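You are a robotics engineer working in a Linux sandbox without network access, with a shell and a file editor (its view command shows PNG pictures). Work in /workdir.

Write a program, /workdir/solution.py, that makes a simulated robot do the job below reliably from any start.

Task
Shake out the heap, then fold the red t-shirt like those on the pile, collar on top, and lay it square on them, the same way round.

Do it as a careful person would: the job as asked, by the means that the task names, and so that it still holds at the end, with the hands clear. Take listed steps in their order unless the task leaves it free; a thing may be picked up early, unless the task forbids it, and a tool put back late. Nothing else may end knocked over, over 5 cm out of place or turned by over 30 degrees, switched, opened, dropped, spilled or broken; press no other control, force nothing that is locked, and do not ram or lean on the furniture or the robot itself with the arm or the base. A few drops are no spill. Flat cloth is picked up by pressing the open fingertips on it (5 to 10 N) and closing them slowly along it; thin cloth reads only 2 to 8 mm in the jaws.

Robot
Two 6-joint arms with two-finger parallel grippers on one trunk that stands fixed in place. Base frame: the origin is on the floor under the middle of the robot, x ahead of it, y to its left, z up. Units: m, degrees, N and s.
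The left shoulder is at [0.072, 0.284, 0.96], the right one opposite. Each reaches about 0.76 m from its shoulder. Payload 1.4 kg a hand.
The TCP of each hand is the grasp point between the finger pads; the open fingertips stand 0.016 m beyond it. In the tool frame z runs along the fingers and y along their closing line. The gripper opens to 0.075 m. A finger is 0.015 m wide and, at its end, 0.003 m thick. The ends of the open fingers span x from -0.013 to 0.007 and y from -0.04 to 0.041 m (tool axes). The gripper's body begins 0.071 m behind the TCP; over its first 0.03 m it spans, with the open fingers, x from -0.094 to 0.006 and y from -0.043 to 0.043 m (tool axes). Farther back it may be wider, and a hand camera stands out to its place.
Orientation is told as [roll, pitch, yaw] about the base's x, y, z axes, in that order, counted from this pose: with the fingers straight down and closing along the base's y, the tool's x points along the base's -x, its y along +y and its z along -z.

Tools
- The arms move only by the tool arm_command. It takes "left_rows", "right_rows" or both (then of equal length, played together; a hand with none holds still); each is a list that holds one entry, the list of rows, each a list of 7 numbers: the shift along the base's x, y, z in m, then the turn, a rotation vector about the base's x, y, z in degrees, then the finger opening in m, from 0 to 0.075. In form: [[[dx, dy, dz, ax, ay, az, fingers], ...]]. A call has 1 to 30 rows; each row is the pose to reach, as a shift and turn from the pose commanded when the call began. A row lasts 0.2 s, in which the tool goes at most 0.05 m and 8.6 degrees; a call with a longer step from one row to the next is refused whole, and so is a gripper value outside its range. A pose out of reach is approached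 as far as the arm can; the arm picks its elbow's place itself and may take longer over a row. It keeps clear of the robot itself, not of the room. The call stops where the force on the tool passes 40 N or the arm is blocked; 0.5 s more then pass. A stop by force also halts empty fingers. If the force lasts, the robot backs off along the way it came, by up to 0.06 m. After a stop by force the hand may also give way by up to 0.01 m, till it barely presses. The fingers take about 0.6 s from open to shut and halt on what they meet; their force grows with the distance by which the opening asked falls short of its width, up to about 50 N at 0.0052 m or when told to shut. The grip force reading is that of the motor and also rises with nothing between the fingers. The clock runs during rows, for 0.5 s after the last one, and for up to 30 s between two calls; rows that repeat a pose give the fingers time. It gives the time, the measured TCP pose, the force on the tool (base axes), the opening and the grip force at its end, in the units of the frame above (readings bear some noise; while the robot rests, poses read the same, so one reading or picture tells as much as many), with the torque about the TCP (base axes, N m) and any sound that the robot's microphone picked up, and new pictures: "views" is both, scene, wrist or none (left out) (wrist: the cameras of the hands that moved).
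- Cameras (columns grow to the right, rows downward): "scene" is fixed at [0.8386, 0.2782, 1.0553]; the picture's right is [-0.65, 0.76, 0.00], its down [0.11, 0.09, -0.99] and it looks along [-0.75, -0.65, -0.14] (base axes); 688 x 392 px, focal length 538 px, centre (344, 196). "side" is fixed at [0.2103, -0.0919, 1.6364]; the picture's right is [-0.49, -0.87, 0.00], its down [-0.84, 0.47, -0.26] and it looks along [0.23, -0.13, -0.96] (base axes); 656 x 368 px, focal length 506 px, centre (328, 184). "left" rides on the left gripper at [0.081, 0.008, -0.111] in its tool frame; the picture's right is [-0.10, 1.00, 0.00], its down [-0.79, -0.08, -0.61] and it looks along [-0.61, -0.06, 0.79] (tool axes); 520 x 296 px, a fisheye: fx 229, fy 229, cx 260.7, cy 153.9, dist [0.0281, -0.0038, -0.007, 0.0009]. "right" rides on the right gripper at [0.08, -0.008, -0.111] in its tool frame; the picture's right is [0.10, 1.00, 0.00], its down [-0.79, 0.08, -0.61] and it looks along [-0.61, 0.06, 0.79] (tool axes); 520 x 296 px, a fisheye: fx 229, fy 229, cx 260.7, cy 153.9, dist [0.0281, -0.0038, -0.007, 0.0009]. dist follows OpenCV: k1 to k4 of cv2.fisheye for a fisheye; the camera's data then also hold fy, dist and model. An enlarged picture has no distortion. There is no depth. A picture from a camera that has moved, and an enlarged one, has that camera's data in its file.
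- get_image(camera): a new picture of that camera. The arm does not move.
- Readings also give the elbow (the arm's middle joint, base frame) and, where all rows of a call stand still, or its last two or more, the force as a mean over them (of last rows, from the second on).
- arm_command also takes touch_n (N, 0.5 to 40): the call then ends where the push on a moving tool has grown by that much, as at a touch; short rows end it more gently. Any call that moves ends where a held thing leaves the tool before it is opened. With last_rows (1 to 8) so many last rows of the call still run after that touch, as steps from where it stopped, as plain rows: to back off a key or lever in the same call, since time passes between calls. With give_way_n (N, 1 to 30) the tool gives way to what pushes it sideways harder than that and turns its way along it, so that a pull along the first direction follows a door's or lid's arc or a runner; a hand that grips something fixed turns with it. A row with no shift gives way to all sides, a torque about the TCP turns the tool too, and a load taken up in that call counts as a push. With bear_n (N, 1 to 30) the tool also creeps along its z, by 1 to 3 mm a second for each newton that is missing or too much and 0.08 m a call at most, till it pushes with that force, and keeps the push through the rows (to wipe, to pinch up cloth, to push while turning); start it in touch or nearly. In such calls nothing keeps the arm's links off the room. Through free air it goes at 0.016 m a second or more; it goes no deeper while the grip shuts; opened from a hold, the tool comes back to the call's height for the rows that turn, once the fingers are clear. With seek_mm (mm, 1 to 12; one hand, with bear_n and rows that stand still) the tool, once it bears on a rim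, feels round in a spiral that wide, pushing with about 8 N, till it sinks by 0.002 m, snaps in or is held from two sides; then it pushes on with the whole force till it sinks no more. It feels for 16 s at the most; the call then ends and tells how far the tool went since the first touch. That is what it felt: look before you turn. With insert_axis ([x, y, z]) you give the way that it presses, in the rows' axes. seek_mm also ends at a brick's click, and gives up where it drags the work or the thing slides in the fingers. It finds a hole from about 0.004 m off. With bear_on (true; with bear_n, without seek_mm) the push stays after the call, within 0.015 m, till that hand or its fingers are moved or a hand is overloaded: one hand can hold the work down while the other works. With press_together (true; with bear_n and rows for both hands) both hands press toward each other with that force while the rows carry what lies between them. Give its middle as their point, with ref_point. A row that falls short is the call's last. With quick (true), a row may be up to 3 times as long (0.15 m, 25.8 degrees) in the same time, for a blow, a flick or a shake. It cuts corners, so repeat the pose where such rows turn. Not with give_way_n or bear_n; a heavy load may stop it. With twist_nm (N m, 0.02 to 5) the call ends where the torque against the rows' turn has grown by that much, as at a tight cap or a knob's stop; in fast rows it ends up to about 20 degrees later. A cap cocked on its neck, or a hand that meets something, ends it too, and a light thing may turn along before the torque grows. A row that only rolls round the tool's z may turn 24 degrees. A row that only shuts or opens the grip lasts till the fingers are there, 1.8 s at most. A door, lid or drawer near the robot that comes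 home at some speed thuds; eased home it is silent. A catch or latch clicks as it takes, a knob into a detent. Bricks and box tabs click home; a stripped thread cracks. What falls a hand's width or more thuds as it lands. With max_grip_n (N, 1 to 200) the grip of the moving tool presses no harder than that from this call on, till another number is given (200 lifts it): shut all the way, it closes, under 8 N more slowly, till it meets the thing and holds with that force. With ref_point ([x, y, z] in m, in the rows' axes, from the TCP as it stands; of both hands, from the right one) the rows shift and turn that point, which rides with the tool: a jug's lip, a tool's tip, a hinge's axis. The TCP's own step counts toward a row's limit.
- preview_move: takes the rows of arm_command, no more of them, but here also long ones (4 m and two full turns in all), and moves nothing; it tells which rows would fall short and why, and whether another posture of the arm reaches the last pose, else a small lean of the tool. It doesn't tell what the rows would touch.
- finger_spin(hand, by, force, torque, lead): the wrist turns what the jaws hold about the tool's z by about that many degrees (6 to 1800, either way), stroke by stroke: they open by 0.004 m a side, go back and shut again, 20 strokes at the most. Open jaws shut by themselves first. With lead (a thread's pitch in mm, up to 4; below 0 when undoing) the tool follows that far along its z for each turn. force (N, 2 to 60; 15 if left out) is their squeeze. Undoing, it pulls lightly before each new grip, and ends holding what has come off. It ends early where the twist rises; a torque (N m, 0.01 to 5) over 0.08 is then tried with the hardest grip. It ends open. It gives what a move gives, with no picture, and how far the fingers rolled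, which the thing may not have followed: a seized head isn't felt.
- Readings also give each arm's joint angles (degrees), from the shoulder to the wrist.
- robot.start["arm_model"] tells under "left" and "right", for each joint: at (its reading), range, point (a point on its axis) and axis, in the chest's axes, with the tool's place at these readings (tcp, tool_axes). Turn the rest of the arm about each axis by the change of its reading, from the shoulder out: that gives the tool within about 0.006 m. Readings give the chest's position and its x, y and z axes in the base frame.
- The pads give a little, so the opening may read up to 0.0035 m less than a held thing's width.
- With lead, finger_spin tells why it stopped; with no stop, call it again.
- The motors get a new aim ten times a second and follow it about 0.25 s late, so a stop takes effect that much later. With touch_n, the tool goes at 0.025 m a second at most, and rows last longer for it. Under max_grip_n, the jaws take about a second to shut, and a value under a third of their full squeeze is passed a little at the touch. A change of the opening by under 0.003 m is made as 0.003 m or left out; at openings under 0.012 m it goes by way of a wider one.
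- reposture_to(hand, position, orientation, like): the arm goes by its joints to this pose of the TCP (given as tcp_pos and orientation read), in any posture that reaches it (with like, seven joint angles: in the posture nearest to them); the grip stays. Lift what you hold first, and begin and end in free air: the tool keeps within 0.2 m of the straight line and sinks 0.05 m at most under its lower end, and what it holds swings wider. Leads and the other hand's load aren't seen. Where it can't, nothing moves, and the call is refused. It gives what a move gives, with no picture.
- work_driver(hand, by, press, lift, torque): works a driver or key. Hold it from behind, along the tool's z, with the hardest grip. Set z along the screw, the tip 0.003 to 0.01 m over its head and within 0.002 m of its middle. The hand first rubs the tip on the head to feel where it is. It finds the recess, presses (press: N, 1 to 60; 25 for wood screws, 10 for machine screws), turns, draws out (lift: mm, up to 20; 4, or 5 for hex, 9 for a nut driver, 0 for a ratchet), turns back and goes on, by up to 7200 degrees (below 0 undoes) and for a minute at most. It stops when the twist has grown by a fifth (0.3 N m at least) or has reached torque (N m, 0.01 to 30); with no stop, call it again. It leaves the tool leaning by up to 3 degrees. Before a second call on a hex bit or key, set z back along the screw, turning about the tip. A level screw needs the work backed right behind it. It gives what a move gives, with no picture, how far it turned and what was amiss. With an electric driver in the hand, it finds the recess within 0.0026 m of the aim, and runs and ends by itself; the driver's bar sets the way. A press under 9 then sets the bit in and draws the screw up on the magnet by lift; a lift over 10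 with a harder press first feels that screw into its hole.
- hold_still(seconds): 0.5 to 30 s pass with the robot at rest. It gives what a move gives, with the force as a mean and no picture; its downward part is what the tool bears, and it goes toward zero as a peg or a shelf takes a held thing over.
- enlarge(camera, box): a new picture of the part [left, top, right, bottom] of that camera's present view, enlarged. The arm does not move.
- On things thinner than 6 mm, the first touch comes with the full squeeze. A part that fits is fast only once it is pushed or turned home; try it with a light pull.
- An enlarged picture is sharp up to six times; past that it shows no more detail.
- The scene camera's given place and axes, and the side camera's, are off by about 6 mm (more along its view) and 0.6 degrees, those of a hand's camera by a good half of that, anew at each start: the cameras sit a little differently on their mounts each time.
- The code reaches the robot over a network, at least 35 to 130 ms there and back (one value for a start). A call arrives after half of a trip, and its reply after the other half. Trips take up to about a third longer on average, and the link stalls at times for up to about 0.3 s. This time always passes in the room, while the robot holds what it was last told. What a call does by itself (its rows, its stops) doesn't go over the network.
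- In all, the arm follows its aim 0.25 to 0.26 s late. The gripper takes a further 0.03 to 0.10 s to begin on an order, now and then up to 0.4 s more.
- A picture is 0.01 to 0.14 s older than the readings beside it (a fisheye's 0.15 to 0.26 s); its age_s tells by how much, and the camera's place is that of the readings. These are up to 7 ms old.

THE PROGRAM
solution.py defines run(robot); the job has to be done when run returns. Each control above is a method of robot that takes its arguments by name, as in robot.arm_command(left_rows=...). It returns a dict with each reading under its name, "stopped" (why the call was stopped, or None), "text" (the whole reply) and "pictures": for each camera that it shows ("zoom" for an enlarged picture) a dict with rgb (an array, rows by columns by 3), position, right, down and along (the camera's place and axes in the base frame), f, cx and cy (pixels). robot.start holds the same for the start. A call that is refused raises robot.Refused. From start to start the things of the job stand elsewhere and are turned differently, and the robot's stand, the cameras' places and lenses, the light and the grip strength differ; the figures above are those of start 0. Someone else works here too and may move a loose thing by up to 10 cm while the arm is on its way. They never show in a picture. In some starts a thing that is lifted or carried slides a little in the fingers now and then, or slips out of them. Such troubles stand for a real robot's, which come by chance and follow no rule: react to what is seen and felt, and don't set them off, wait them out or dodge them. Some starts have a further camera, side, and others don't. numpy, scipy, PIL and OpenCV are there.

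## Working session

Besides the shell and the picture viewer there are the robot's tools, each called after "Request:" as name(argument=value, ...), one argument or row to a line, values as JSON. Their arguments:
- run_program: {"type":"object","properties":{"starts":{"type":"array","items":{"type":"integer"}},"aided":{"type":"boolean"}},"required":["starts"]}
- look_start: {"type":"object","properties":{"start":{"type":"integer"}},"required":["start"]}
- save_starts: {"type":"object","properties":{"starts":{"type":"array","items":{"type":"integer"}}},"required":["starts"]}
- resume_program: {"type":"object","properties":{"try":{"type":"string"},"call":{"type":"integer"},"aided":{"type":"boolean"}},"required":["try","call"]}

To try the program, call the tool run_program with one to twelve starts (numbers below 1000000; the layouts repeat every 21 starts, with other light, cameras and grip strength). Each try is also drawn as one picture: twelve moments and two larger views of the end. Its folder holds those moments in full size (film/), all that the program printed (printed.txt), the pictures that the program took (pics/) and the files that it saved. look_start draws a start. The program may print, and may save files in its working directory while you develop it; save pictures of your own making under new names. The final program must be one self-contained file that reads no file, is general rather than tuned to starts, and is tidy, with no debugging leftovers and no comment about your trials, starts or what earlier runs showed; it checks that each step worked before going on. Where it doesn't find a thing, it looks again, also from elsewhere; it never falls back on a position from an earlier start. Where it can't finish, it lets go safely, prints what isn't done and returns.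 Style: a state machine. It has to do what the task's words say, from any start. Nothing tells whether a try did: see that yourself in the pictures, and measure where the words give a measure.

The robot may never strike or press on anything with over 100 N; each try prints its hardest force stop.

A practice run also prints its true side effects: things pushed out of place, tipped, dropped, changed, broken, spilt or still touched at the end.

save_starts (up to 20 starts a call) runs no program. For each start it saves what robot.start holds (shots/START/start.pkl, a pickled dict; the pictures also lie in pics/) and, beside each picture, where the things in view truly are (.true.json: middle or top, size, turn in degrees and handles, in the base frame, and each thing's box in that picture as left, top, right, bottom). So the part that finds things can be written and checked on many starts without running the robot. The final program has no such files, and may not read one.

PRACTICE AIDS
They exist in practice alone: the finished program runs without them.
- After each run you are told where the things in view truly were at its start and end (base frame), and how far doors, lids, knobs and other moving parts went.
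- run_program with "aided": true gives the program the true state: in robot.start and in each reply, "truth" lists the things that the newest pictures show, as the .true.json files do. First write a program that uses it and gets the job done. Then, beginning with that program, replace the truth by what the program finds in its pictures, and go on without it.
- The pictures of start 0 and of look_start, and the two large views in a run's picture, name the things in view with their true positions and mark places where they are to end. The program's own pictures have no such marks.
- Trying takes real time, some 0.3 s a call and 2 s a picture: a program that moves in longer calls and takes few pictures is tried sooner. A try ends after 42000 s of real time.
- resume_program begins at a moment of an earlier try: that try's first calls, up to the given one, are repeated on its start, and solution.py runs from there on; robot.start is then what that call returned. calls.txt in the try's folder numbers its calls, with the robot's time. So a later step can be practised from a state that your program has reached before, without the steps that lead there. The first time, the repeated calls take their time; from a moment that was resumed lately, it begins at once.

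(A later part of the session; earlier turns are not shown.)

```bash
cd /workdir; cat src/p5_shirt.py src/p6_moves.py
```

```text
# ------------------------------------------------------ the shirt's shape
#
# The shirt's frame lies in the middle of its hem and heads for its collar.

HALF_WIDTH, LENGTH, ARMPIT = 0.16, 0.425, 0.26
CLOTH_Z = TABLE_Z + 0.006
FOLD_LINE, PARCEL_LENGTH = 0.088, 0.215
FARTHEST_HOLD = 0.71


class Cloth:
    """The outline of the red cloth on the table."""

    def __init__(self, eyes, view):
        self.eyes, self.view = eyes, view
        self.top = top = eyes.top(view, CLOTH_Z)
        self.outline, self.area = top.outline(top.coloured(*RED))
        mask = np.zeros(top.clear.shape, np.uint8)
        if self.area:
            cv2.fillPoly(mask, [np.round((self.outline - top.origin) / top.cell)[:, ::-1].astype(np.int32)], 1)
        self.points = top.points[mask > 0]
        self.middle = self.points.mean(0) if self.area else None
        inner, outer = (cv2.distanceTransform(m, cv2.DIST_L2, 5) for m in (mask, 1 - mask))
        self._depth = (inner - outer) * top.cell

    def depth(self, points):
        """How far inside the outline the points lie; negative outside."""
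        return self.top.value(self._depth + 1, points) - 1

    def offset(self, reply, hand, point):
        """How far the cloth round this point lies from where it was seen from afar, if the hand sees it from above."""
        (x, y), view = point[:2], self.eyes.view(reply, hand)
        if unit(view.position - point)[2] < 0.73:
            return np.zeros(2)
        close = self.eyes.top(view, CLOTH_Z, (x - 0.05, x + 0.05, y - 0.05, y + 0.05))
        red, distance = close.coloured(*RED) > 0, np.linalg.norm(close.points - (x, y), axis=-1)
        known = close.clear & (distance < 0.05) & (red | (close.rgb.max(2) > 0.35))
        if known.sum() < 300:
            return np.zeros(2)
        shifts = np.mgrid[-0.036:0.037:0.002, -0.036:0.037:0.002].reshape(2, -1).T
        depth = self.depth(close.points[known] - shifts[:, None])
        wrong = np.clip(np.where(red[known], -depth, depth) / 0.004 + 0.5, 0, 1)
        misfit = np.average(wrong, 1, np.exp(-(distance[known] / 0.04) ** 2))
        best = (misfit + 50 * (shifts ** 2).sum(1)).argmin()
        if misfit[best] > 0.15 or abs(shifts[best]).max() > 0.035:
            raise Trouble('the shirt is not where it was seen')
        return shifts[best]

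    def tip(self, direction, near=None, within=0.06):
        """The outline's outermost point in this direction, if so wished of those near a point."""
        ahead = self.outline @ towards(direction)
        if near is not None:
            ahead = ahead - 2 * np.maximum(np.linalg.norm(self.outline - near, axis=1) - within, 0)
        return self.outline[ahead.argmax()]

    def inside(self, tip, inset):
        """The point that lies this far into the cloth from a tip."""
        return tip + inset * unit(self.points[np.linalg.norm(self.points - tip, axis=1) < 0.035].mean(0) - tip)

    def tips(self):
        return np.unique([self.tip(direction) for direction in range(0, 360, 10)], axis=0)

    def far_ends(self):
        """Pairs of tips, each with the left one first; those that lie farthest apart come first."""
        tips = sorted(self.tips(), key=lambda tip: tip[1])
        return sorted(((a, b) for i, a in enumerate(tips) for b in tips[:i]), key=lambda ends: -np.linalg.norm(ends[0] - ends[1]))

    def hem(self):
        """The two tips most like the ends of a hem on the near side, and how like (0 to 1)."""
        best = None, 0.
        for a, b in self.far_ends():
            up = unit(turned(b - a, 90))
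            if 1.45 * HALF_WIDTH < np.linalg.norm(b - a) < 2.15 * HALF_WIDTH and abs(heading(up)) < 30 and up @ (self.middle - a) > 0:
                edges = np.vstack([np.linspace(a, b, 20), np.linspace(a, a + 0.12 * up, 10), np.linspace(b, b + 0.12 * up, 10)])
                likeness = np.exp(-(self.depth(edges) / 0.018) ** 2).mean()
                best = max(best, ((a, b), likeness), key=lambda pair: pair[1])
        return best

    def sleeve_tips(self):
        """The outermost points, left and right, of the far half, as far as the hands reach it."""
        x = self.outline[:, 0]
        points = self.outline[(x >= min(self.middle[0], 0.6)) & (x < 0.67)]
        return [points[(points @ towards(70 * s)).argmax()] for s in (1, -1)] if len(points) else self.far_ends()[0]

    def sleeve_tips_askew(self):
        """After it hung by a sleeve and a corner of the hem: that sleeve, which is the end farther from the other sleeve, and the other."""
        ends, nearest = self.far_ends()[0], self.tip(180)
        return sorted([nearest, max(ends, key=lambda end: np.linalg.norm(end - nearest))], key=lambda tip: -tip[1])

    def body(self, guess, half):
        """The frame and half width that fit the hem and the sides below the sleeves."""
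        points = self.outline[guess.local(self.outline)[:, 0] < ARMPIT - 0.04]
        if len(points) < 50:
            raise Trouble('the shirt is not where it was laid')

        def errors(x):
            u, v = Frame(*x[:3]).local(points).T
            return np.maximum(-u, abs(v) - x[3])

        x = least_squares(errors, [*guess.place, half], loss='cauchy', f_scale=0.004, x_scale=[1, 1, 300, 1]).x
        return Frame(*x[:3]), x[3]

    def follow(self, frame, side):
        """The shirt's frame again, by the hem, the collar and the side that is still spread out."""
        u, v = frame.local(self.outline).T
        hem, edge = (u < 0.03) & (abs(v) < 0.06), (u > 0.06) & (u < ARMPIT - 0.04) & (side * v > FOLD_LINE + 0.03)
        if min(hem.sum(), edge.sum()) < 10:
            return frame
        slope, offset = np.polyfit(u[edge], v[edge], 1)
        return frame.moved([np.median(u[hem]), offset - side * HALF_WIDTH], np.degrees(slope))

    def neck(self, frame):
        """The middle of the collar's edge, between its two tips, as a frame that heads like the shirt's."""
        ends = [self.tip(frame.angle + 15 * s, frame.world([LENGTH + 0.01, 0.052 * s]), 0.03) for s in (1, -1)]
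        return Frame(*np.mean(ends, 0), frame.angle).moved([-0.012, 0])

    def extent(self, frame, side, low, high):
        """How far the cloth reaches to this side (1 left, -1 right) between two levels above the hem."""
        u, v = frame.local(self.outline).T
        return np.max(side * v[(u > low) & (u < high)], initial=-1.)

    def sleeve_hold(self, frame, side):
        """Where to take a sleeve, in the shirt's frame and mirrored to its left."""
        u, v = frame.local(self.points).T
        sleeve = (u > ARMPIT - 0.04) & (u < max(FARTHEST_HOLD - frame.origin[0], ARMPIT + 0.03))
        outer = sleeve & (side * v > (side * v[sleeve]).max() - 0.03)
        return np.array([u[outer].mean(), side * v[outer].mean()])

    def hem_corner(self, frame, side):
        """Where the hem and a side meet, in the shirt's frame and mirrored to its left."""
        u, v = frame.local(self.outline).T
        v = side * v
        close = (u < 0.1) & (v > HALF_WIDTH - 0.06)
        if close.sum() < 20:
            raise Trouble('a corner of the hem is not to be seen')
        return np.array([np.percentile(u[close], 10), np.percentile(v[close & (u < u[close].min() + 0.05)], 85)])

    def flaw_of_side(self, frame, side):
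        """What keeps this side from lying spread out, or None."""
        if self.extent(frame, side, ARMPIT - 0.03, LENGTH) < HALF_WIDTH - 0.012:
            return 'a sleeve is turned in'
        if self.depth(frame.world([LENGTH - 0.05, side * 0.11])) < 0:
            return 'a shoulder is turned in'
        edge = frame.world([(u, side * HALF_WIDTH) for u in np.arange(0.04, 0.21, 0.02)])
        if self.depth(edge).min() < -0.02 or self.depth(frame.world([0, side * HALF_WIDTH])) < -0.035:
            return 'a side is turned in'

    def flaw_of_fold(self, frame, side):
        """What is wrong with this side, which has been turned over, or None."""
        widths = [self.extent(frame, side, u, u + 0.06) for u in np.arange(0.02, 0.36, 0.06)]
        if max(widths) > FOLD_LINE + 0.024 or min(widths) < FOLD_LINE - 0.028:
            return 'a side is not folded straight'

    def flaw(self, frame, half):
        """What keeps the shirt from lying spread out, or None."""
        u, v = frame.local(self.neck(frame).origin)
        if half < HALF_WIDTH - 0.009 or u < LENGTH - 0.04:
            return 'it lies in creases'
        if abs(v) > 0.018:
            return 'it lies askew'
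        return self.flaw_of_side(frame, 1) or self.flaw_of_side(frame, -1)


def find_cloth(eyes, view):
    cloth = Cloth(eyes, view)
    return cloth if cloth.area > 0.008 else None


# ---------------------------------------------------------- handling cloth

ASIDE = {h: forward(h, [-10, 0, 55, 82, 90, 0]) for h in HANDS}
PINCH_Z = TABLE_Z + 0.002


def other(hand):
    return HANDS[1 - HANDS.index(hand)]


def viewpoint(point):
    """The right hand's pose for looking down on this point, past the fingers."""
    outward = np.asarray(point) - BASE['right'][:2]
    past = np.interp(np.linalg.norm(outward), [0.235, 0.32, 0.55], [0, 20, 20])
    return forward('right', [min(heading(outward) + past, 62), 9, 33, 77, 105, -108])


def fingertips_at(hand, point, yaw=0., free=20., lean=0., room=4.):
    """A pose with the fingertips at the point, closing across `yaw` give or take `free`, and fairly upright."""
    options = [(abs(t - lean) + 30 * (d / max(free, 1)) ** 2, yaw + d, t)
               for d in np.arange(-free, free + 1, 5.) for t in range(-30, 47, 2)]
    for _, y, t in sorted(options):
        R = tool(y, t)
        p = np.asarray(point, float) - FINGERTIP * R[:, 2]
        if trunk_gap(p, R) > 0 and slack(hand, p, R) > room and slack(hand, p + 0.05 * UP, R) > 1:
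            return p, R
    raise Trouble(f'the {hand} hand cannot reach {np.round(point, 2)}')


def nearest_to(hand, point, yaw, free, lean=0.):
    """The same, but a point that is too far away is drawn in towards the shoulder."""
    inward = unit(at_height(BASE[hand] - point, 0))
    for distance in np.arange(0.004, 0.15, 0.008):
        try:
            fingertips_at(hand, point + (distance - 0.008) * inward, yaw, free, lean, room=2)
            return fingertips_at(hand, point + max(distance - 0.004, 0) * inward, yaw, free, lean, room=5)
        except Trouble:
            continue
    raise Trouble(f'the {hand} hand cannot reach {np.round(point, 2)}')


def crosswise(hand, point, axis, tilt=0., aside=20., room=4.):
    """A pose with the fingertips at the point that closes along `axis`.

    The fingers point towards the other hand, to keep the wrists apart, and forward by about `tilt`.
    """
    options = [(abs(t - tilt) + 0.7 * abs(inward - aside), t, inward) for t in range(-30, 91, 3) for inward in range(0, 66, 5)]
    for _, t, inward in sorted(options):
        R = rz(axis) @ ry(-t) @ tool(-90 * SIDE[hand], inward)
        p = np.asarray(point, float) - FINGERTIP * R[:, 2]
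        if slack(hand, p, R) > room:
            return p, R
    raise Trouble(f'the {hand} hand cannot reach {np.round(point, 2)}')


def raised(poses, height):
    return {h: (p + height * UP, R) for h, (p, R) in poses.items()}


def shifted(poses, offsets):
    return {h: (p + at_height(offsets[h], 0), R) for h, (p, R) in poses.items()}


def aim(path, cloth, poses, opening):
    """Hover over the poses for a pinch; returns how far each hand sees the cloth off its pose."""
    reply = path.fingers(opening, list(poses)).to(raised(poses, 0.05), by_joints=True).wait(2).run(views='wrist')
    return {h: np.maximum(cloth.offset(reply, h, p + FINGERTIP * R[:, 2]), [-trunk_gap(p, R), -np.inf]) for h, (p, R) in poses.items()}


def pinch(path, poses, opening=0.035, lift=0.015):
    """Press the open fingertips on the cloth, close them along it and raise it a little."""
    arms, hands = path.arms, list(poses)
    depth = {h: np.interp(np.linalg.norm((p - BASE[h])[:2]), [0.3, 0.5, 0.62], [0.008, 0.012, 0.016]) + arms.deeper[h]
             for h, (p, R) in poses.items()}
    path.fingers(opening, hands).to(raised(poses, 0.05), by_joints=True).to(raised(poses, 0.012), step=0.02)
    path.to({h: (p - depth[h] * UP, R) for h, (p, R) in poses.items()}, rows=3).by(-0.0005 * UP, hands)
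    try:
        path.run()
        path.by(0.002 * UP, hands, opening=0.014, rows=3).by(0.001 * UP, hands, opening=0.).by(0.003 * UP, hands, rows=3)
        path.to(raised(poses, lift), step=0.02).run()
    except Trouble as trouble:
        for h in hands:
            arms.deeper[h] -= 0.003 * (h in str(trouble) and 'force' in str(trouble))
        raise
    for h in hands:
        if not arms.holds(h):
            arms.deeper[h] = min(arms.deeper[h] + 0.0015, 0.004)
            raise Trouble(f'the {h} hand caught no cloth')


def let_go(path, hands=HANDS, opening=0.03):
    return path.by(0.001 * UP, hands, opening=opening).by(0.002 * UP, hands, rows=2)


def draw_back(path, hands=HANDS):
    return path.to({h: (path.at[h][0] - 0.05 * path.at[h][1][:, 2] + 0.02 * UP, path.at[h][1]) for h in hands}, step=0.03)


class Spread:
    """The shirt, held by two pinches. Each hand keeps its turn against the line between them, so that nothing twists."""

    def __init__(self, arms):
        left, right = (arms.aim[h][0] for h in HANDS)
        self.arms, self.half_span = arms, max(np.linalg.norm(left - right) / 2, 0.125)
        self.rolls = {h: wrap(heading(arms.aim[h][1][:, 1]) - heading(left - right)) for h in HANDS}

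    def at(self, x, z, lean, y=0.):
        return {h: leaning(h, [x, y + SIDE[h] * self.half_span, z], 0, lean, np.clip(self.rolls[h], -100, 100)) for h in HANDS}

    def lift(self):
        y = sum(self.arms.aim[h][0][1] for h in HANDS) / 4
        self.arms.path().to(self.at(0.43, 1.04, 45, y)).to(self.at(0.45, 1.27, 75)).run()

    def stretch(self, most):
        """Part the hands until the cloth holds them back."""
        while self.half_span < most:
            self.half_span = min(self.half_span + 0.02, most)
            reply = self.arms.path().to(self.at(0.45, 1.27, 75)).run()
            reached = (reply['left_tcp_pos'][1] - reply['right_tcp_pos'][1]) / 2
            if reached < self.half_span - 0.009:
                self.half_span = reached
                break

    def shake(self):
        path = self.arms.path()
        for x, z in 3 * [(0.53, 1.21), (0.42, 1.3)]:
            path.to(self.at(x, z, 75), step=0.149, turn=25).wait(1)
        path.to(self.at(0.45, 1.27, 75)).run(quick=True)

    def put_down(self, path):
        draw_back(let_go(path)).run()

    def lay_away(self, hem_x):
        """Let the lower edge down on the table and lay the rest out beyond it."""
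        y, far_x = max(self.half_span - 0.235, 0), max(hem_x + 0.3, 0.66)
        near_x = max(far_x - 0.39, 0.3)
        path = self.arms.path().to(self.at(near_x, 1.17, 60, y)).wait(2).to(self.at(near_x, 1.09, 50, y))
        self.put_down(path.to(self.at(far_x, TABLE_Z + 0.04, 40, y), step=0.04))

    def fling(self, hem_x):
        """Swing the hanging shirt out over the table, draw it down flat towards the robot and let go."""
        path = self.arms.path()
        path.to(self.at(0.33, 1.22, 70)).run()
        for x, z, lean in ((0.42, 1.22, 70), (0.55, 1.21, 78), (0.66, 1.17, 82), (0.67, 1.15, 82), (0.67, 1.04, 74),
                           (0.63, 0.91, 54), (0.57, 0.83, 36)):
            path.to(self.at(x, z, lean), step=0.149, turn=25)
        path.run(quick=True)
        self.draw_to(hem_x)

    def draw_to(self, hem_x):
        self.put_down(self.arms.path().to(self.at(hem_x + 0.015, TABLE_Z + 0.028, 4), step=0.035))

    def lay_crossed(self, near, far):
        """Lay the shirt down to the right, with the left hand's pinch at the far point and the right hand's at the near one."""
        def pose(hand, point, turn, lean):
            yaw = heading(point - BASE[hand]) * 0.75
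            return leaning(hand, point, yaw, lean, np.clip(self.rolls[hand] + turn - yaw, -90, 90))

        def at(y, z, turn, lean):
            line = max((far[0] - near[0]) / 2, 0.11) * towards(90 + turn)
            return {h: pose(h, at_height([far[0], y] - abs(line) * [1, 0] + SIDE[h] * line, z), turn, lean) for h in HANDS}

        path = self.arms.path().to(self.at(0.45, 1.04, 45)).to(at(-0.1, 1.19, -35, 55)).to(at(-0.18, 1.05, -55, 45))
        path.to(at(-0.15, 0.86, -65, 32)).to(at(far[1] - 0.04, TABLE_Z + 0.03, -70, 28), step=0.035)
        draw_back(let_go(path, ['left']), ['left']).to({'left': ASIDE['left']}, by_joints=True)
        path.to({'right': pose('right', at_height(near, TABLE_Z + 0.026), -70, 20)}, step=0.035)
        draw_back(let_go(path, ['right']), ['right']).run()


HEM_TILT, HEM_SPARE, SLEEVE_SPARE, ARC = 50, 0.03, 0., 0.7


def fold_side(arms, cloth, shirt, hand):
    """Turn the side next to this hand over: it takes the sleeve and the other hand the corner of the hem.

    The other hand goes first, and leans over with the cloth, which also makes room for this one.
    """
    side, helper = SIDE[hand], other(hand)
    holds = {hand: cloth.sleeve_hold(shirt, side), helper: cloth.hem_corner(shirt, side) + [0.022, -0.012]}
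    taken_up = {hand: np.interp(holds[hand][1], [0.185, 0.215], [0.012, -0.008]) + SLEEVE_SPARE, helper: HEM_SPARE}
    offsets = {h: np.zeros(2) for h in HANDS}
    upright = fingertips_at(helper, at_height(shirt.world(holds[helper] * [1, side]), PINCH_Z), shirt.angle, 20, room=8)[1]

    def at(h, angle, above=0., beyond=0.):
        (u, v), c, s = holds[h], np.cos(np.radians(angle)), np.sin(np.radians(angle))
        radius = v - FOLD_LINE - taken_up[h] / 2
        point = at_height(shirt.world([u, side * (v - radius * (1 - c) - beyond)]) + offsets[h], PINCH_Z + above + ARC * radius * s)
        if h == hand:
            return {h: nearest_to(h, point, shirt.angle, 25 if angle else 15)}
        R = from_rotvec(side * np.interp(angle, [0, 60, 180], [0, 42, HEM_TILT]) * at_height(towards(shirt.angle), 0)) @ upright
        return {h: (point - FINGERTIP * R[:, 2], R)}

    def both(*where):
        return {**at(hand, *where), **at(helper, *where)}

    waiting = {hand: leaning(hand, [0.5, side * 0.36, 0.92], 0, 15)}
    path = arms.path().fingers(0.035).to({**waiting, **at(helper, 0, 0.12)}, by_joints=True)
    offsets.update(aim(path, cloth, at(helper, 0), 0.035))
    pinch(path, at(helper, 0), lift=0.012)
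    path.to(at(helper, 60, 0.01))
    offsets.update(aim(path, cloth, at(hand, 0), 0.035))
    pinch(path, at(hand, 0), lift=0.012)
    for angle in (55, 90, 130, 165):
        path.to(both(angle, 0.01), step=0.035)
    let_go(path.to(both(180, 0.014, -0.003)), opening=0.025).to(both(180, 0.024, 0.013))
    path.to({**raised(at(hand, 180, 0.024, 0.013), 0.06), **at(helper, 180, 0.06, 0.08)}, step=0.03)
    path.to({**waiting, **at(helper, 180, 0.12, 0.15)}, by_joints=True).run()


def across(frame, u, z, half, tilt=0., aside=20.):
    """Poses for both hands on the two sides of a strip, closing along it."""
    return {h: crosswise(h, at_height(frame.world([u, SIDE[h] * half]), z), frame.angle, tilt, aside) for h in HANDS}


def fold_hem_to_collar(arms, cloth, strip, half):
    """Draw the strip nearer by its hem, then turn the hem over to the collar."""
    half, start, end = half - 0.016, 0.012, 0.385
    path = arms.path().fingers(0.035).to(across(strip, start, PINCH_Z + 0.08, half + 0.04), by_joints=True)
    offsets = aim(path, cloth, across(strip, start, PINCH_Z, half), 0.035)

    def at(u, z, tilt=0.):
        return shifted(across(strip, u, z, half, tilt), offsets)

    pinch(path, at(start, PINCH_Z))
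    strip = strip.moved([min(0.225 - strip.origin[0], 0), 0])
    path.to(at(start, 0.765), step=0.03)
    for share, z, tilt in ((0.08, 0.83, 0), (0.25, 0.89, -10), (0.5, 0.915, -20), (0.78, 0.87, -30), (0.93, 0.81, -30), (1, 0.78, -30)):
        path.to(at(start + share * (end - start), z, tilt), step=0.04)
    let_go(path).to(at(end + 0.025, 0.795, -30)).by(0.06 * UP)
    path.to({h: (path.at[h][0] + [-0.08, SIDE[h] * 0.08, 0.03], path.at[h][1]) for h in HANDS}).run()


def swing_round(arms, parcel, near_x):
    """Pinch the left end of the fold and lead it round, so that the folded shirt trails half round on the table."""
    def at(point, turn, z):
        azimuth = heading(point - BASE['right'][:2])
        for lean in range(0, 50, 2):
            R = tool(azimuth, lean, parcel.angle - 60 + turn - azimuth)
            p = at_height(point, z) - FINGERTIP * R[:, 2]
            if slack('right', p, R) > 4:
                break
        return {'right': (p, R)}

    hold, radius, first_turn = parcel.world(parcel.half * [-1, 1] + [0.018, -0.02]), 0.16, 30
    path = arms.path('right')
    pinch(path, at(hold, 0, PINCH_Z + 0.006), opening=0.05, lift=0.012)
    nearest = np.array([near_x, 0.085])
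    path.to(at(nearest, first_turn, TABLE_Z + 0.02), step=0.025)
    pivot = nearest - radius * towards(parcel.angle + 140 + first_turn)
    for turn in np.linspace(first_turn, 180 - parcel.angle, 11)[1:]:
        path.to(at(pivot + radius * towards(parcel.angle + 140 + turn), turn, TABLE_Z + 0.02), step=0.025)
    draw_back(let_go(path.wait(1), ['right']), ['right']).run()


def lay_on_pile(arms, parcel, z, pile):
    """Lift the folded shirt, which lies at height z, by its fold and lay it on the pile, the collar first and facing up."""
    def at(frame, u, height, tilt, wider=0.006):
        return across(frame, u, height, np.clip(parcel.half[1] - 0.015, 0.07, 0.08) + wider, tilt, 35)

    inward, length = 1 if abs(parcel.angle) < 90 else -1, 2 * parcel.half[0] + 0.009
    fold = parcel.moved([-parcel.half[0], 0], wrap(parcel.angle, 180) - parcel.angle)
    path = arms.path().fingers(0.05).to(at(fold, 0.016 * inward, z + 0.09, 15 * inward, 0.036), by_joints=True)
    pinch(path, at(fold, 0.016 * inward, z + 0.008, 15 * inward, 0.), opening=0.05, lift=0.02)
    for u, height in ((0.04, 0.13), (0.1, 0.23), (0.08, 0.28)):
        path.to(at(fold, u * inward, z + height, 10), step=0.04)
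    collar = pile.moved([length / 2 + 0.012, 0])
    path.to(at(collar, 0.04, PILE_TOP + length + 0.02, 10), step=0.04).wait(1)
    path.to(at(collar, 0.035, PILE_TOP + length - 0.01, 10), step=0.02).wait(2)
    for angle in (20, 40, 60, 78, 90):
        c, s = abs(np.cos(np.radians(angle))), np.sin(np.radians(angle))
        path.to(at(collar, 0.035 - (length + 0.02) * s ** 1.35, PILE_TOP + 0.018 + (length - 0.028) * c ** 1.35, 10 + angle / 4.5), step=0.03)
    let_go(path.wait(2), opening=0.035).to(at(collar, -length - 0.015, PILE_TOP + 0.05, 30), step=0.02).by(0.06 * UP)
    path.by([0, 0.12, 0.04], ['left']).run()
```

```bash
cd /workdir; cat src/p7_slide.py; cat src/harness.py; cat src/dev.py; cat solution.py
```

```text
# ------------------------------------------------ sliding the tray and pile
#
# The pile lies where only the right hand reaches, and only two hands can lay the shirt neatly. So the pile is
# towed in by a fingertip on its top and, once the shirt lies on it, pushed back by two fingertips at its side.
# Either way it runs on an arc whose curvature grows with the distance between its middle and the line of force.
# Places are rows of (x, y, angle).

SHOULDER = BASE['right'][:2]
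TOWED_RADIUS, PUSHED_RADIUS = 0.112, 0.095
TOW_AREA = np.array([0.072, 0.053])
PUSH_REACH = (([20, 40, 60, 80, 94, 98], [0.675, 0.65, 0.605, 0.545, 0.51, 0]),
              ([58, 62, 80, 100, 120, 140, 160], [0, 0.59, 0.54, 0.485, 0.44, 0.405, 0.38]))
TRAY_STOPOVER = Frame(0.56, 0.07, 80)


def wall_pose(wall, above=0.):
    return at_height(wall.origin, TABLE_Z + 0.042 + above), tool(wall.angle, 46)


def tray_grip(tray, goal):
    """A hand and a place on the tray's walls that it reaches both before and after the slide, or None."""
    length, width = tray.half
    holds = [((-length + 0.045, width - 0.002), 0), ((-length + 0.025, width - 0.002), 0), ((length - 0.045, width - 0.002), 180),
             ((-length + 0.002, width - 0.045), -90), ((length - 0.002, width - 0.045), -90)]
    for hand in ('right', 'left'):
        for hold in holds:
            poses = [wall_pose(place.moved(*hold), above) for place in (tray, goal) for above in (0, 0.08)]
            if all(slack(hand, p + 0.006 * unit(BASE[hand] - p), R) > 1 and trunk_gap(p, R) > 0 for p, R in poses):
                return hand, hold


def slide_tray(arms, tray, goal):
    """Pinch the tray's wall and slide it to the goal or, if no grip allows that, to a stopover; returns where to."""
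    goal = goal if tray_grip(tray, goal) else TRAY_STOPOVER
    if not tray_grip(tray, goal):
        raise Trouble('the tray is out of reach')
    hand, hold = tray_grip(tray, goal)
    start, end = tray.moved(*hold), goal.moved(*hold)

    def at(wall, above=0.):
        return {hand: wall_pose(wall, above)}

    path = arms.path(hand).fingers(0.06).to(at(start, 0.08), by_joints=True).to(at(start), step=0.02)
    path.fingers(0.).wait(1).run(max_grip_n=15)
    if not arms.holds(hand):
        raise Trouble("the fingers missed the tray's wall")
    if hand == 'right' and np.linalg.norm(end.origin - start.origin) > 0.2:
        azimuth = 0.7 * max(heading(wall.origin - SHOULDER) for wall in (start, end))
        reach = max(np.linalg.norm(wall.origin - SHOULDER) for wall in (start, end)) - 0.04
        path.to(at(Frame(*SHOULDER + reach * towards(azimuth), azimuth + 25), 0.002), step=0.03, turn=6)
    path.to(at(end, 0.002), step=0.03, turn=6).wait(1).run()
    let_go(path, [hand], 0.04).to(at(end, 0.08), step=0.03).run(max_grip_n=200)
    return Box(*goal.place, tray.half)


def on_arc(start, end, share):
    """The place after this share of the arc from start to end."""
    turn = end[..., 2] - start[..., 2]
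    scale = share * np.sinc(share * turn / 360) / np.sinc(turn / 360)
    chord = turned(end[..., :2] - start[..., :2], (share - 1) * turn / 2) * scale[..., None]
    return start + np.concatenate([chord, share * turn[..., None]], -1)


def course_of(start, end):
    """The way that the pile's middle goes along the arc, in the pile's own axes, and its turn in radians."""
    turn = end[..., 2] - start[..., 2]
    return turned(end[..., :2] - start[..., :2], -start[..., 2] - turn / 2) / np.sinc(turn / 360)[..., None], np.radians(turn)


def tow_holds(start, end, half):
    """Where on the pile to press for each arc, and a cost that is infinite where it can't be done."""
    course, turn = course_of(start, end)
    length = np.linalg.norm(course, axis=-1) + 1e-9
    course = course / length[..., None]
    ahead = np.linspace(-0.06, 0.08, 8)[:, None]
    holds = ahead[..., None] * course + (TOWED_RADIUS ** 2 * turn / length)[..., None] * course[..., ::-1] * [1, -1]
    costs = np.where((abs(holds) < TOW_AREA).all(-1), length * (2 + 40 * np.maximum(0.03 - ahead, 0)), np.inf)
    for share in (0, 0.5, 1):
        place = on_arc(start, end, share)
        point = place[..., :2] + turned(holds, place[..., 2])
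        reach = np.linalg.norm(point - SHOULDER, axis=-1)
        costs += np.where((point[..., 0] > 0.28) & (reach < 0.675), 4 * np.maximum(reach - 0.58, 0), np.inf)
    best = costs.argmin(0), np.arange(len(turn))
    return holds[best], costs[best]


def push_holds(start, end, half):
    """For each arc: where on the pile's side to push, heading which way and with which roll of the hand; and the cost."""
    course, turn = course_of(start, end)
    face = np.round(heading(course) / 90)
    ahead, aside = (turned(course, -90 * face) + 1e-9).T
    depth, width = np.where(face % 2, half[1], half[0]), np.where(face % 2, half[0], half[1])
    line = -(PUSHED_RADIUS ** 2 * turn + depth * aside) / ahead
    offset = np.clip(line, 0.058 - width, width - 0.058)
    hold = turned(np.column_stack([-depth, offset]), 90 * face)
    slant, beside = abs(aside / ahead) / 0.45, abs(line - offset) / 0.025
    costs = np.where((slant < 1) & (beside < 1), 2 * ahead + 0.5 * slant ** 4 + 0.5 * beside ** 4, np.inf) + [[0], [0.3]]
    for share in (0, 0.5, 1):
        place = on_arc(start, end, share)
        point, direction = place[:, :2] + turned(hold, place[:, 2]), place[:, 2] + 90 * face
        across_arm = abs(wrap(direction - heading(point - SHOULDER)))
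        spare = np.array([np.interp(across_arm, *reach) for reach in PUSH_REACH]) - np.linalg.norm(point - SHOULDER, axis=-1)
        behind = point[:, 0] - (0.16 if share else 0.19) * np.cos(np.radians(direction))
        costs += np.where((spare > 0) & (behind > TRUNK_FRONT + 0.02), 5 * np.maximum(0.03 - spare, 0), np.inf)
    return np.column_stack([hold, 90 * face, 180 * costs.argmin(0)]), costs.min(0)


def plan_slide(pile, goal, tolerance, holds_for, allowed):
    """The first arc, as (hold, end), of the cheapest way to the goal; None if it is best to stay.

    Random arcs are added backwards from the goal; of the places they start at, the best in each neighbourhood is kept.
    """
    def arcs(starts, ends):
        holds, costs = holds_for(starts, ends, pile.half)
        free = allowed(on_arc(starts, ends, 0.33)) & allowed(on_arc(starts, ends, 0.67)) & allowed(ends)
        length, turn = np.linalg.norm((ends - starts)[:, :2], axis=1), abs(ends - starts)[:, 2]
        return holds, np.where(free & (length < 0.3) & (turn < 100), 1 + costs, np.inf)

    def off_goal(places):
        off = places - goal
        return ((off[..., :2] / tolerance[:2]) ** 2).sum(-1) + (wrap(off[..., 2]) / tolerance[2]) ** 2

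    random = np.random.default_rng(0)
    close = goal + random.normal(size=(1500, 3)) * tolerance * random.uniform(0, 2, (1500, 1))
    places, to_go = close, off_goal(close)
    for _ in range(5):
        parents = random.integers(len(places), size=20000)
        length = random.uniform(0.02, 0.3, len(parents))
        turn = random.uniform(-1, 1, len(parents)) * np.minimum(750 * length, 100)
        starts = places[parents] + np.column_stack([length[:, None] * towards(random.uniform(0, 360, len(parents))), turn])
        places, to_go = np.vstack([places, starts]), np.r_[to_go, to_go[parents] + arcs(starts, places[parents])[1]]
        order = np.argsort(to_go)[:np.isfinite(to_go).sum()]
        cells = np.round(places[order] / [0.02, 0.02, 10]) @ [1e6, 1e3, 1]
        keep = order[np.unique(cells, return_index=True)[1]]
        places, to_go = places[keep], to_go[keep]
    ends, to_go = np.vstack([close, places]), np.r_[off_goal(close), to_go]
    ends[:, 2] = pile.angle + wrap(ends[:, 2] - pile.angle)
    holds, costs = arcs(np.broadcast_to(pile.place, ends.shape), ends)
    best = (costs + to_go).argmin()
    return (holds[best], ends[best]) if costs[best] + to_go[best] < off_goal(pile.place) else None


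def tow(arms, hold, start, end):
    """Press on the pile at `hold` and lead it along the arc, turning the fingers with it."""
    places = [on_arc(start, end, share) for share in np.linspace(0, 1, 7)]
    points = [Frame(*place).world(hold) for place in places]
    spin = np.array([place[2] - heading(point - SHOULDER) for place, point in zip(places, points)])

    def at(i, above=None):
        outward = points[i] - SHOULDER
        depth = np.interp(np.linalg.norm(outward), [0.25, 0.33, 0.48, 0.62], [0.012, 0.018, 0.027, 0.038])
        for lean in range(10, 60, 2):
            R = tool(heading(outward), lean, np.clip(spin[i] - spin[3], -60, 60))
            p = at_height(points[i], PILE_TOP) - FINGERTIP * R[:, 2]
            if slack('right', p - depth * UP, R) > 4:
                break
        return {'right': (p + (-depth if above is None else above) * UP, R)}

    path = arms.path('right').fingers(0.)
    path.to(at(0, 0.08), by_joints=True).to(at(0, 0.012), step=0.025).to(at(0), step=0.015).wait(1)
    for i in range(1, len(points)):
        path.to(at(i), step=0.03)
    path.wait(1).to(at(-1, 0.02), step=0.02).to(at(-1, 0.08)).run()


def push(arms, hold, start, end):
    """Push the pile's lowest shirt with both open fingertips along the arc."""
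    leans = range(30, 13, -2) if hold[3] else sorted(range(18, 47, 2), key=lambda lean: abs(lean - 38))

    def at(share, back=0., above=0.):
        contact = Frame(*on_arc(start, end, share)).moved(hold[:2], hold[2])
        tips = at_height(contact.world([-back - (0.006 if hold[3] else 0.01), 0]), TABLE_Z + 0.009 + above)
        poses = [(tips - FINGERTIP * R[:, 2], R) for R in (tool(contact.angle, lean, hold[3]) for lean in leans)]
        return {'right': next((pose for pose in poses if slack('right', *pose) > 3), poses[0])}

    path = arms.path('right').fingers(0.075)
    path.to(at(0, 0.035, 0.12), by_joints=True).to(at(0, 0.035, 0.03), step=0.035).to(at(0, 0.035), step=0.015).run()
    path.to(at(0), step=0.02).run()
    for share in np.linspace(0, 1, 7)[1:]:
        path.to(at(share, -0.005 * share), step=0.025, turn=6)
        if share in (0.5, 1): path.run()
    path.to(at(1, 0.03, 0.01), step=0.025).to(at(1, 0.04, 0.12)).run()
"""Dev harness: logs states, keeps replies, can begin at a given state."""
from dev import *
import prog
from prog import *
prog.print=log
class Stop(Exception): pass
def show(x):
    if isinstance(x,Box): return f'Box({x.place} {2*x.half})'
    if isinstance(x,Frame): return f'Frame({x.place})'
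    if isinstance(x,(Arms,Eyes,View,Cloth,Path,dict)) or callable(x): return '.'
    if isinstance(x,float): return '%.3f'%x
    if isinstance(x,(tuple,list)): return '('+', '.join(map(show,x))+')'
    return str(x)
def spy(name):
    f=getattr(prog,name)
    def g(*a,**k):
        if name.startswith(('find','neckline','plan')):
            r=f(*a,**k); log('   ',name,*map(show,a),'->',show(r) if not isinstance(r,Cloth) else 'area %.3f len %.3f hem %.2f'%(r.area,np.ptp(r.outline[:,0]),r.hem()[1])); return r
        log('  >',name,*map(show,a)); return f(*a,**k)
    setattr(prog,name,g)
for n in 'find_tray find_pile find_stack find_parcel find_cloth neckline plan_slide slide_tray tow push swing_round lay_on_pile fold_side fold_hem_to_collar'.split(): spy(n)
def spy_method(name):
    f=getattr(Job,name)
    def g(s,*a,**k): log('  >>',name,*map(show,a)); return f(s,*a,**k)
    setattr(Job,name,g)
for n in 'shake_by_ends shake_by_hem draw_to_middle cross_sleeves'.split(): spy_method(n)
_off=Cloth.offset
def offset(s,reply,hand,point):
    r=_off(s,reply,hand,point); log('    offset',hand,point,r); return r
Cloth.offset=offset
def spy_spread(name):
    f=getattr(Spread,name)
    def g(s,*a,**k):
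        r=f(s,*a,**k); log('    held',name,*map(show,a),'half_span %.3f'%s.half_span,[round(v) for v in s.rolls.values()])
        if name in('stretch','shake') and s.arms.robot.peek: s.arms.robot.get_image(camera='scene')
        return r
    setattr(Spread,name,g)
for n in 'stretch shake lay_away fling draw_to lay_crossed'.split(): spy_spread(n)
_flaw=Cloth.flaw
def flaw(s,frame,half):
    r=_flaw(s,frame,half); log('    flaw',show(frame),'half %.3f'%half,'neck',frame.local(s.neck(frame).origin),'sleeves',[round(s.extent(frame,k,ARMPIT-.03,LENGTH),3) for k in(1,-1)],r); return r
Cloth.flaw=flaw
STATES='find_table park_tray inspect_shirt fold_left fold_right fold_in_half turn_round check_turn fetch_pile stack check_stack return_pile return_tray finish'.split()
def go(robot,begin=None,stop=(),cls=Job,minutes=600,peek=False):
    t0=time.time()
    rec=Rec(robot); rec.peek=peek; job=rec.job=cls(rec)
    def wrap_state(name,f):
        def g():
            log('==',name,'call',rec.n,'t %.0f'%job.arms.reply['t'],'min %.0f'%((time.time()-t0)/60))
            if name in stop or time.time()-t0>60*minutes: raise Stop
            return f()
        g.__name__=name; return g
    for n in STATES: setattr(job,n,wrap_state(n,getattr(job,n)))
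    if begin:
        def find_table(): return begin(job)
        job.find_table=find_table
    try: job.run()
    except Stop: pass
    except Exception:
        import traceback; log(traceback.format_exc()); print('CRASH')
    return job
def old_calibration(job,*specs):
    for run,n in specs: job.eyes.calibrate(load(run)[n][3])
import sys,time,pickle,re,os
sys.path.insert(0,'/workdir/src')
import numpy as np, cv2
np.set_printoptions(precision=3,suppress=True,linewidth=200)
def log(*a):
    with open('log.txt','a') as f: print(*a,file=f)
def start_no(): return int(re.search(r'start(\d+)',os.getcwd()).group(1))
class Rec:
    """Dev wrapper: logs and keeps every reply."""
    def __init__(s,robot):
        s._r=robot; s.start=robot.start; s.Refused=robot.Refused; s.n=0; s.T={}; s.job=None; s.dump('start',{},robot.start)
    def dump(s,name,kw,r):
        for t in r.get('truth',[]): s.T[t['name']]=t
        with open('rec.pkl','ab') as f: pickle.dump((s.n,name,kw,r),f)
    def __getattr__(s,name):
        def call(**kw):
            t=time.time(); r=getattr(s._r,name)(**kw); s.n+=1; s.dump(name,kw,r)
            if name=='arm_command':
                extra=[l for l in r['text'].split('\n') if l and not l.startswith(('t:','left_','right_','chest','left joint','right joint'))]
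                o=f"#{s.n} t{r['t']:.1f} {time.time()-t:.0f}s"
                for h in('left','right'):
                    if h+'_rows' in kw: o+=f" | {h[0]} {np.array(r[h+'_tcp_pos'])} F{np.array(r[h+'_force']).round().astype(int)} w{r[h+'_gripper_width']*1000:.1f} g{r[h+'_grip_force']:.0f}"
                log(o,r['stopped'] or '',*extra)
                for t in r.get('truth',[]):
                    if not kw.get('views'): break
                    if t['name'].startswith('red'): log('     truth red',t.get('centre'),t.get('own_corners'),t.get('neck'),t.get('lies_open'),t.get('top_z'))
                    else: log('     truth',t['name'][:13],t.get('centre'),t.get('yaw'),t.get('tilt'))
            return r
        return call
def load(run):
    o=[]
    with open(f'/workdir/runs/{run}/rec.pkl','rb') as f:
        while True:
            try: o.append(pickle.load(f))
            except EOFError: return o
def picture(top): return (np.clip(top.rgb[::-1,::-1,::-1],0,1.4)*180).astype(np.uint8).copy()
def px(top,p): return (np.array(top.rgb.shape[1::-1])-1-((np.asarray(p)[...,:2]-top.origin)/top.cell)[...,::-1]).round().astype(np.int32)
def sheet(ims,cols,out='/workdir/view/a.jpg'):
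    H=max(i.shape[0] for i in ims); W=max(i.shape[1] for i in ims); ims=[np.pad(i,((0,H-i.shape[0]),(0,W-i.shape[1]),(0,0))) for i in ims]
    while len(ims)%cols: ims.append(np.zeros_like(ims[0]))
    cv2.imwrite(out,np.vstack([np.hstack(ims[i:i+cols]) for i in range(0,len(ims),cols)]))
import sys; sys.path.insert(0,'/workdir/src')
from harness import *
prog.MOST_VISITS.update(inspect_shirt=8,fetch_pile=7,return_pile=8,stack=2)
n=start_no()
if n in(70,66,75): prog.HEM_TILT,prog.HEM_SPARE=60,.02
if n in(76,77,79): prog.ARC=.9
def flaw_of_fold(s,frame,side):
    w=[round(float(s.extent(frame,side,u,u+.06)),3) for u in np.arange(.02,.36,.06)]; log('    widths',side,w)
    if max(w)>.14: return 'a side is not folded'
Cloth.flaw_of_fold=flaw_of_fold
class J(Job):
    def face_up(self,cloth):
        r=Job.face_up(self,cloth); c=self.arms.robot.T['red t-shirt']['own_corners']; t=c[0][1]>c[1][1]
        log('    face_up',r,'true',t); return t
    def give_up(self,state): raise Stop
    def find_parcel(self,angle):
        parcel=prog.find_parcel(self.eyes,self.find_shirt().view,TABLE_Z); return parcel and parcel.turned_to(angle)
    def start_over(self,flaw): log('starting over',flaw); raise Stop
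def run(robot):
    go(robot,minutes=120,cls=J)
```

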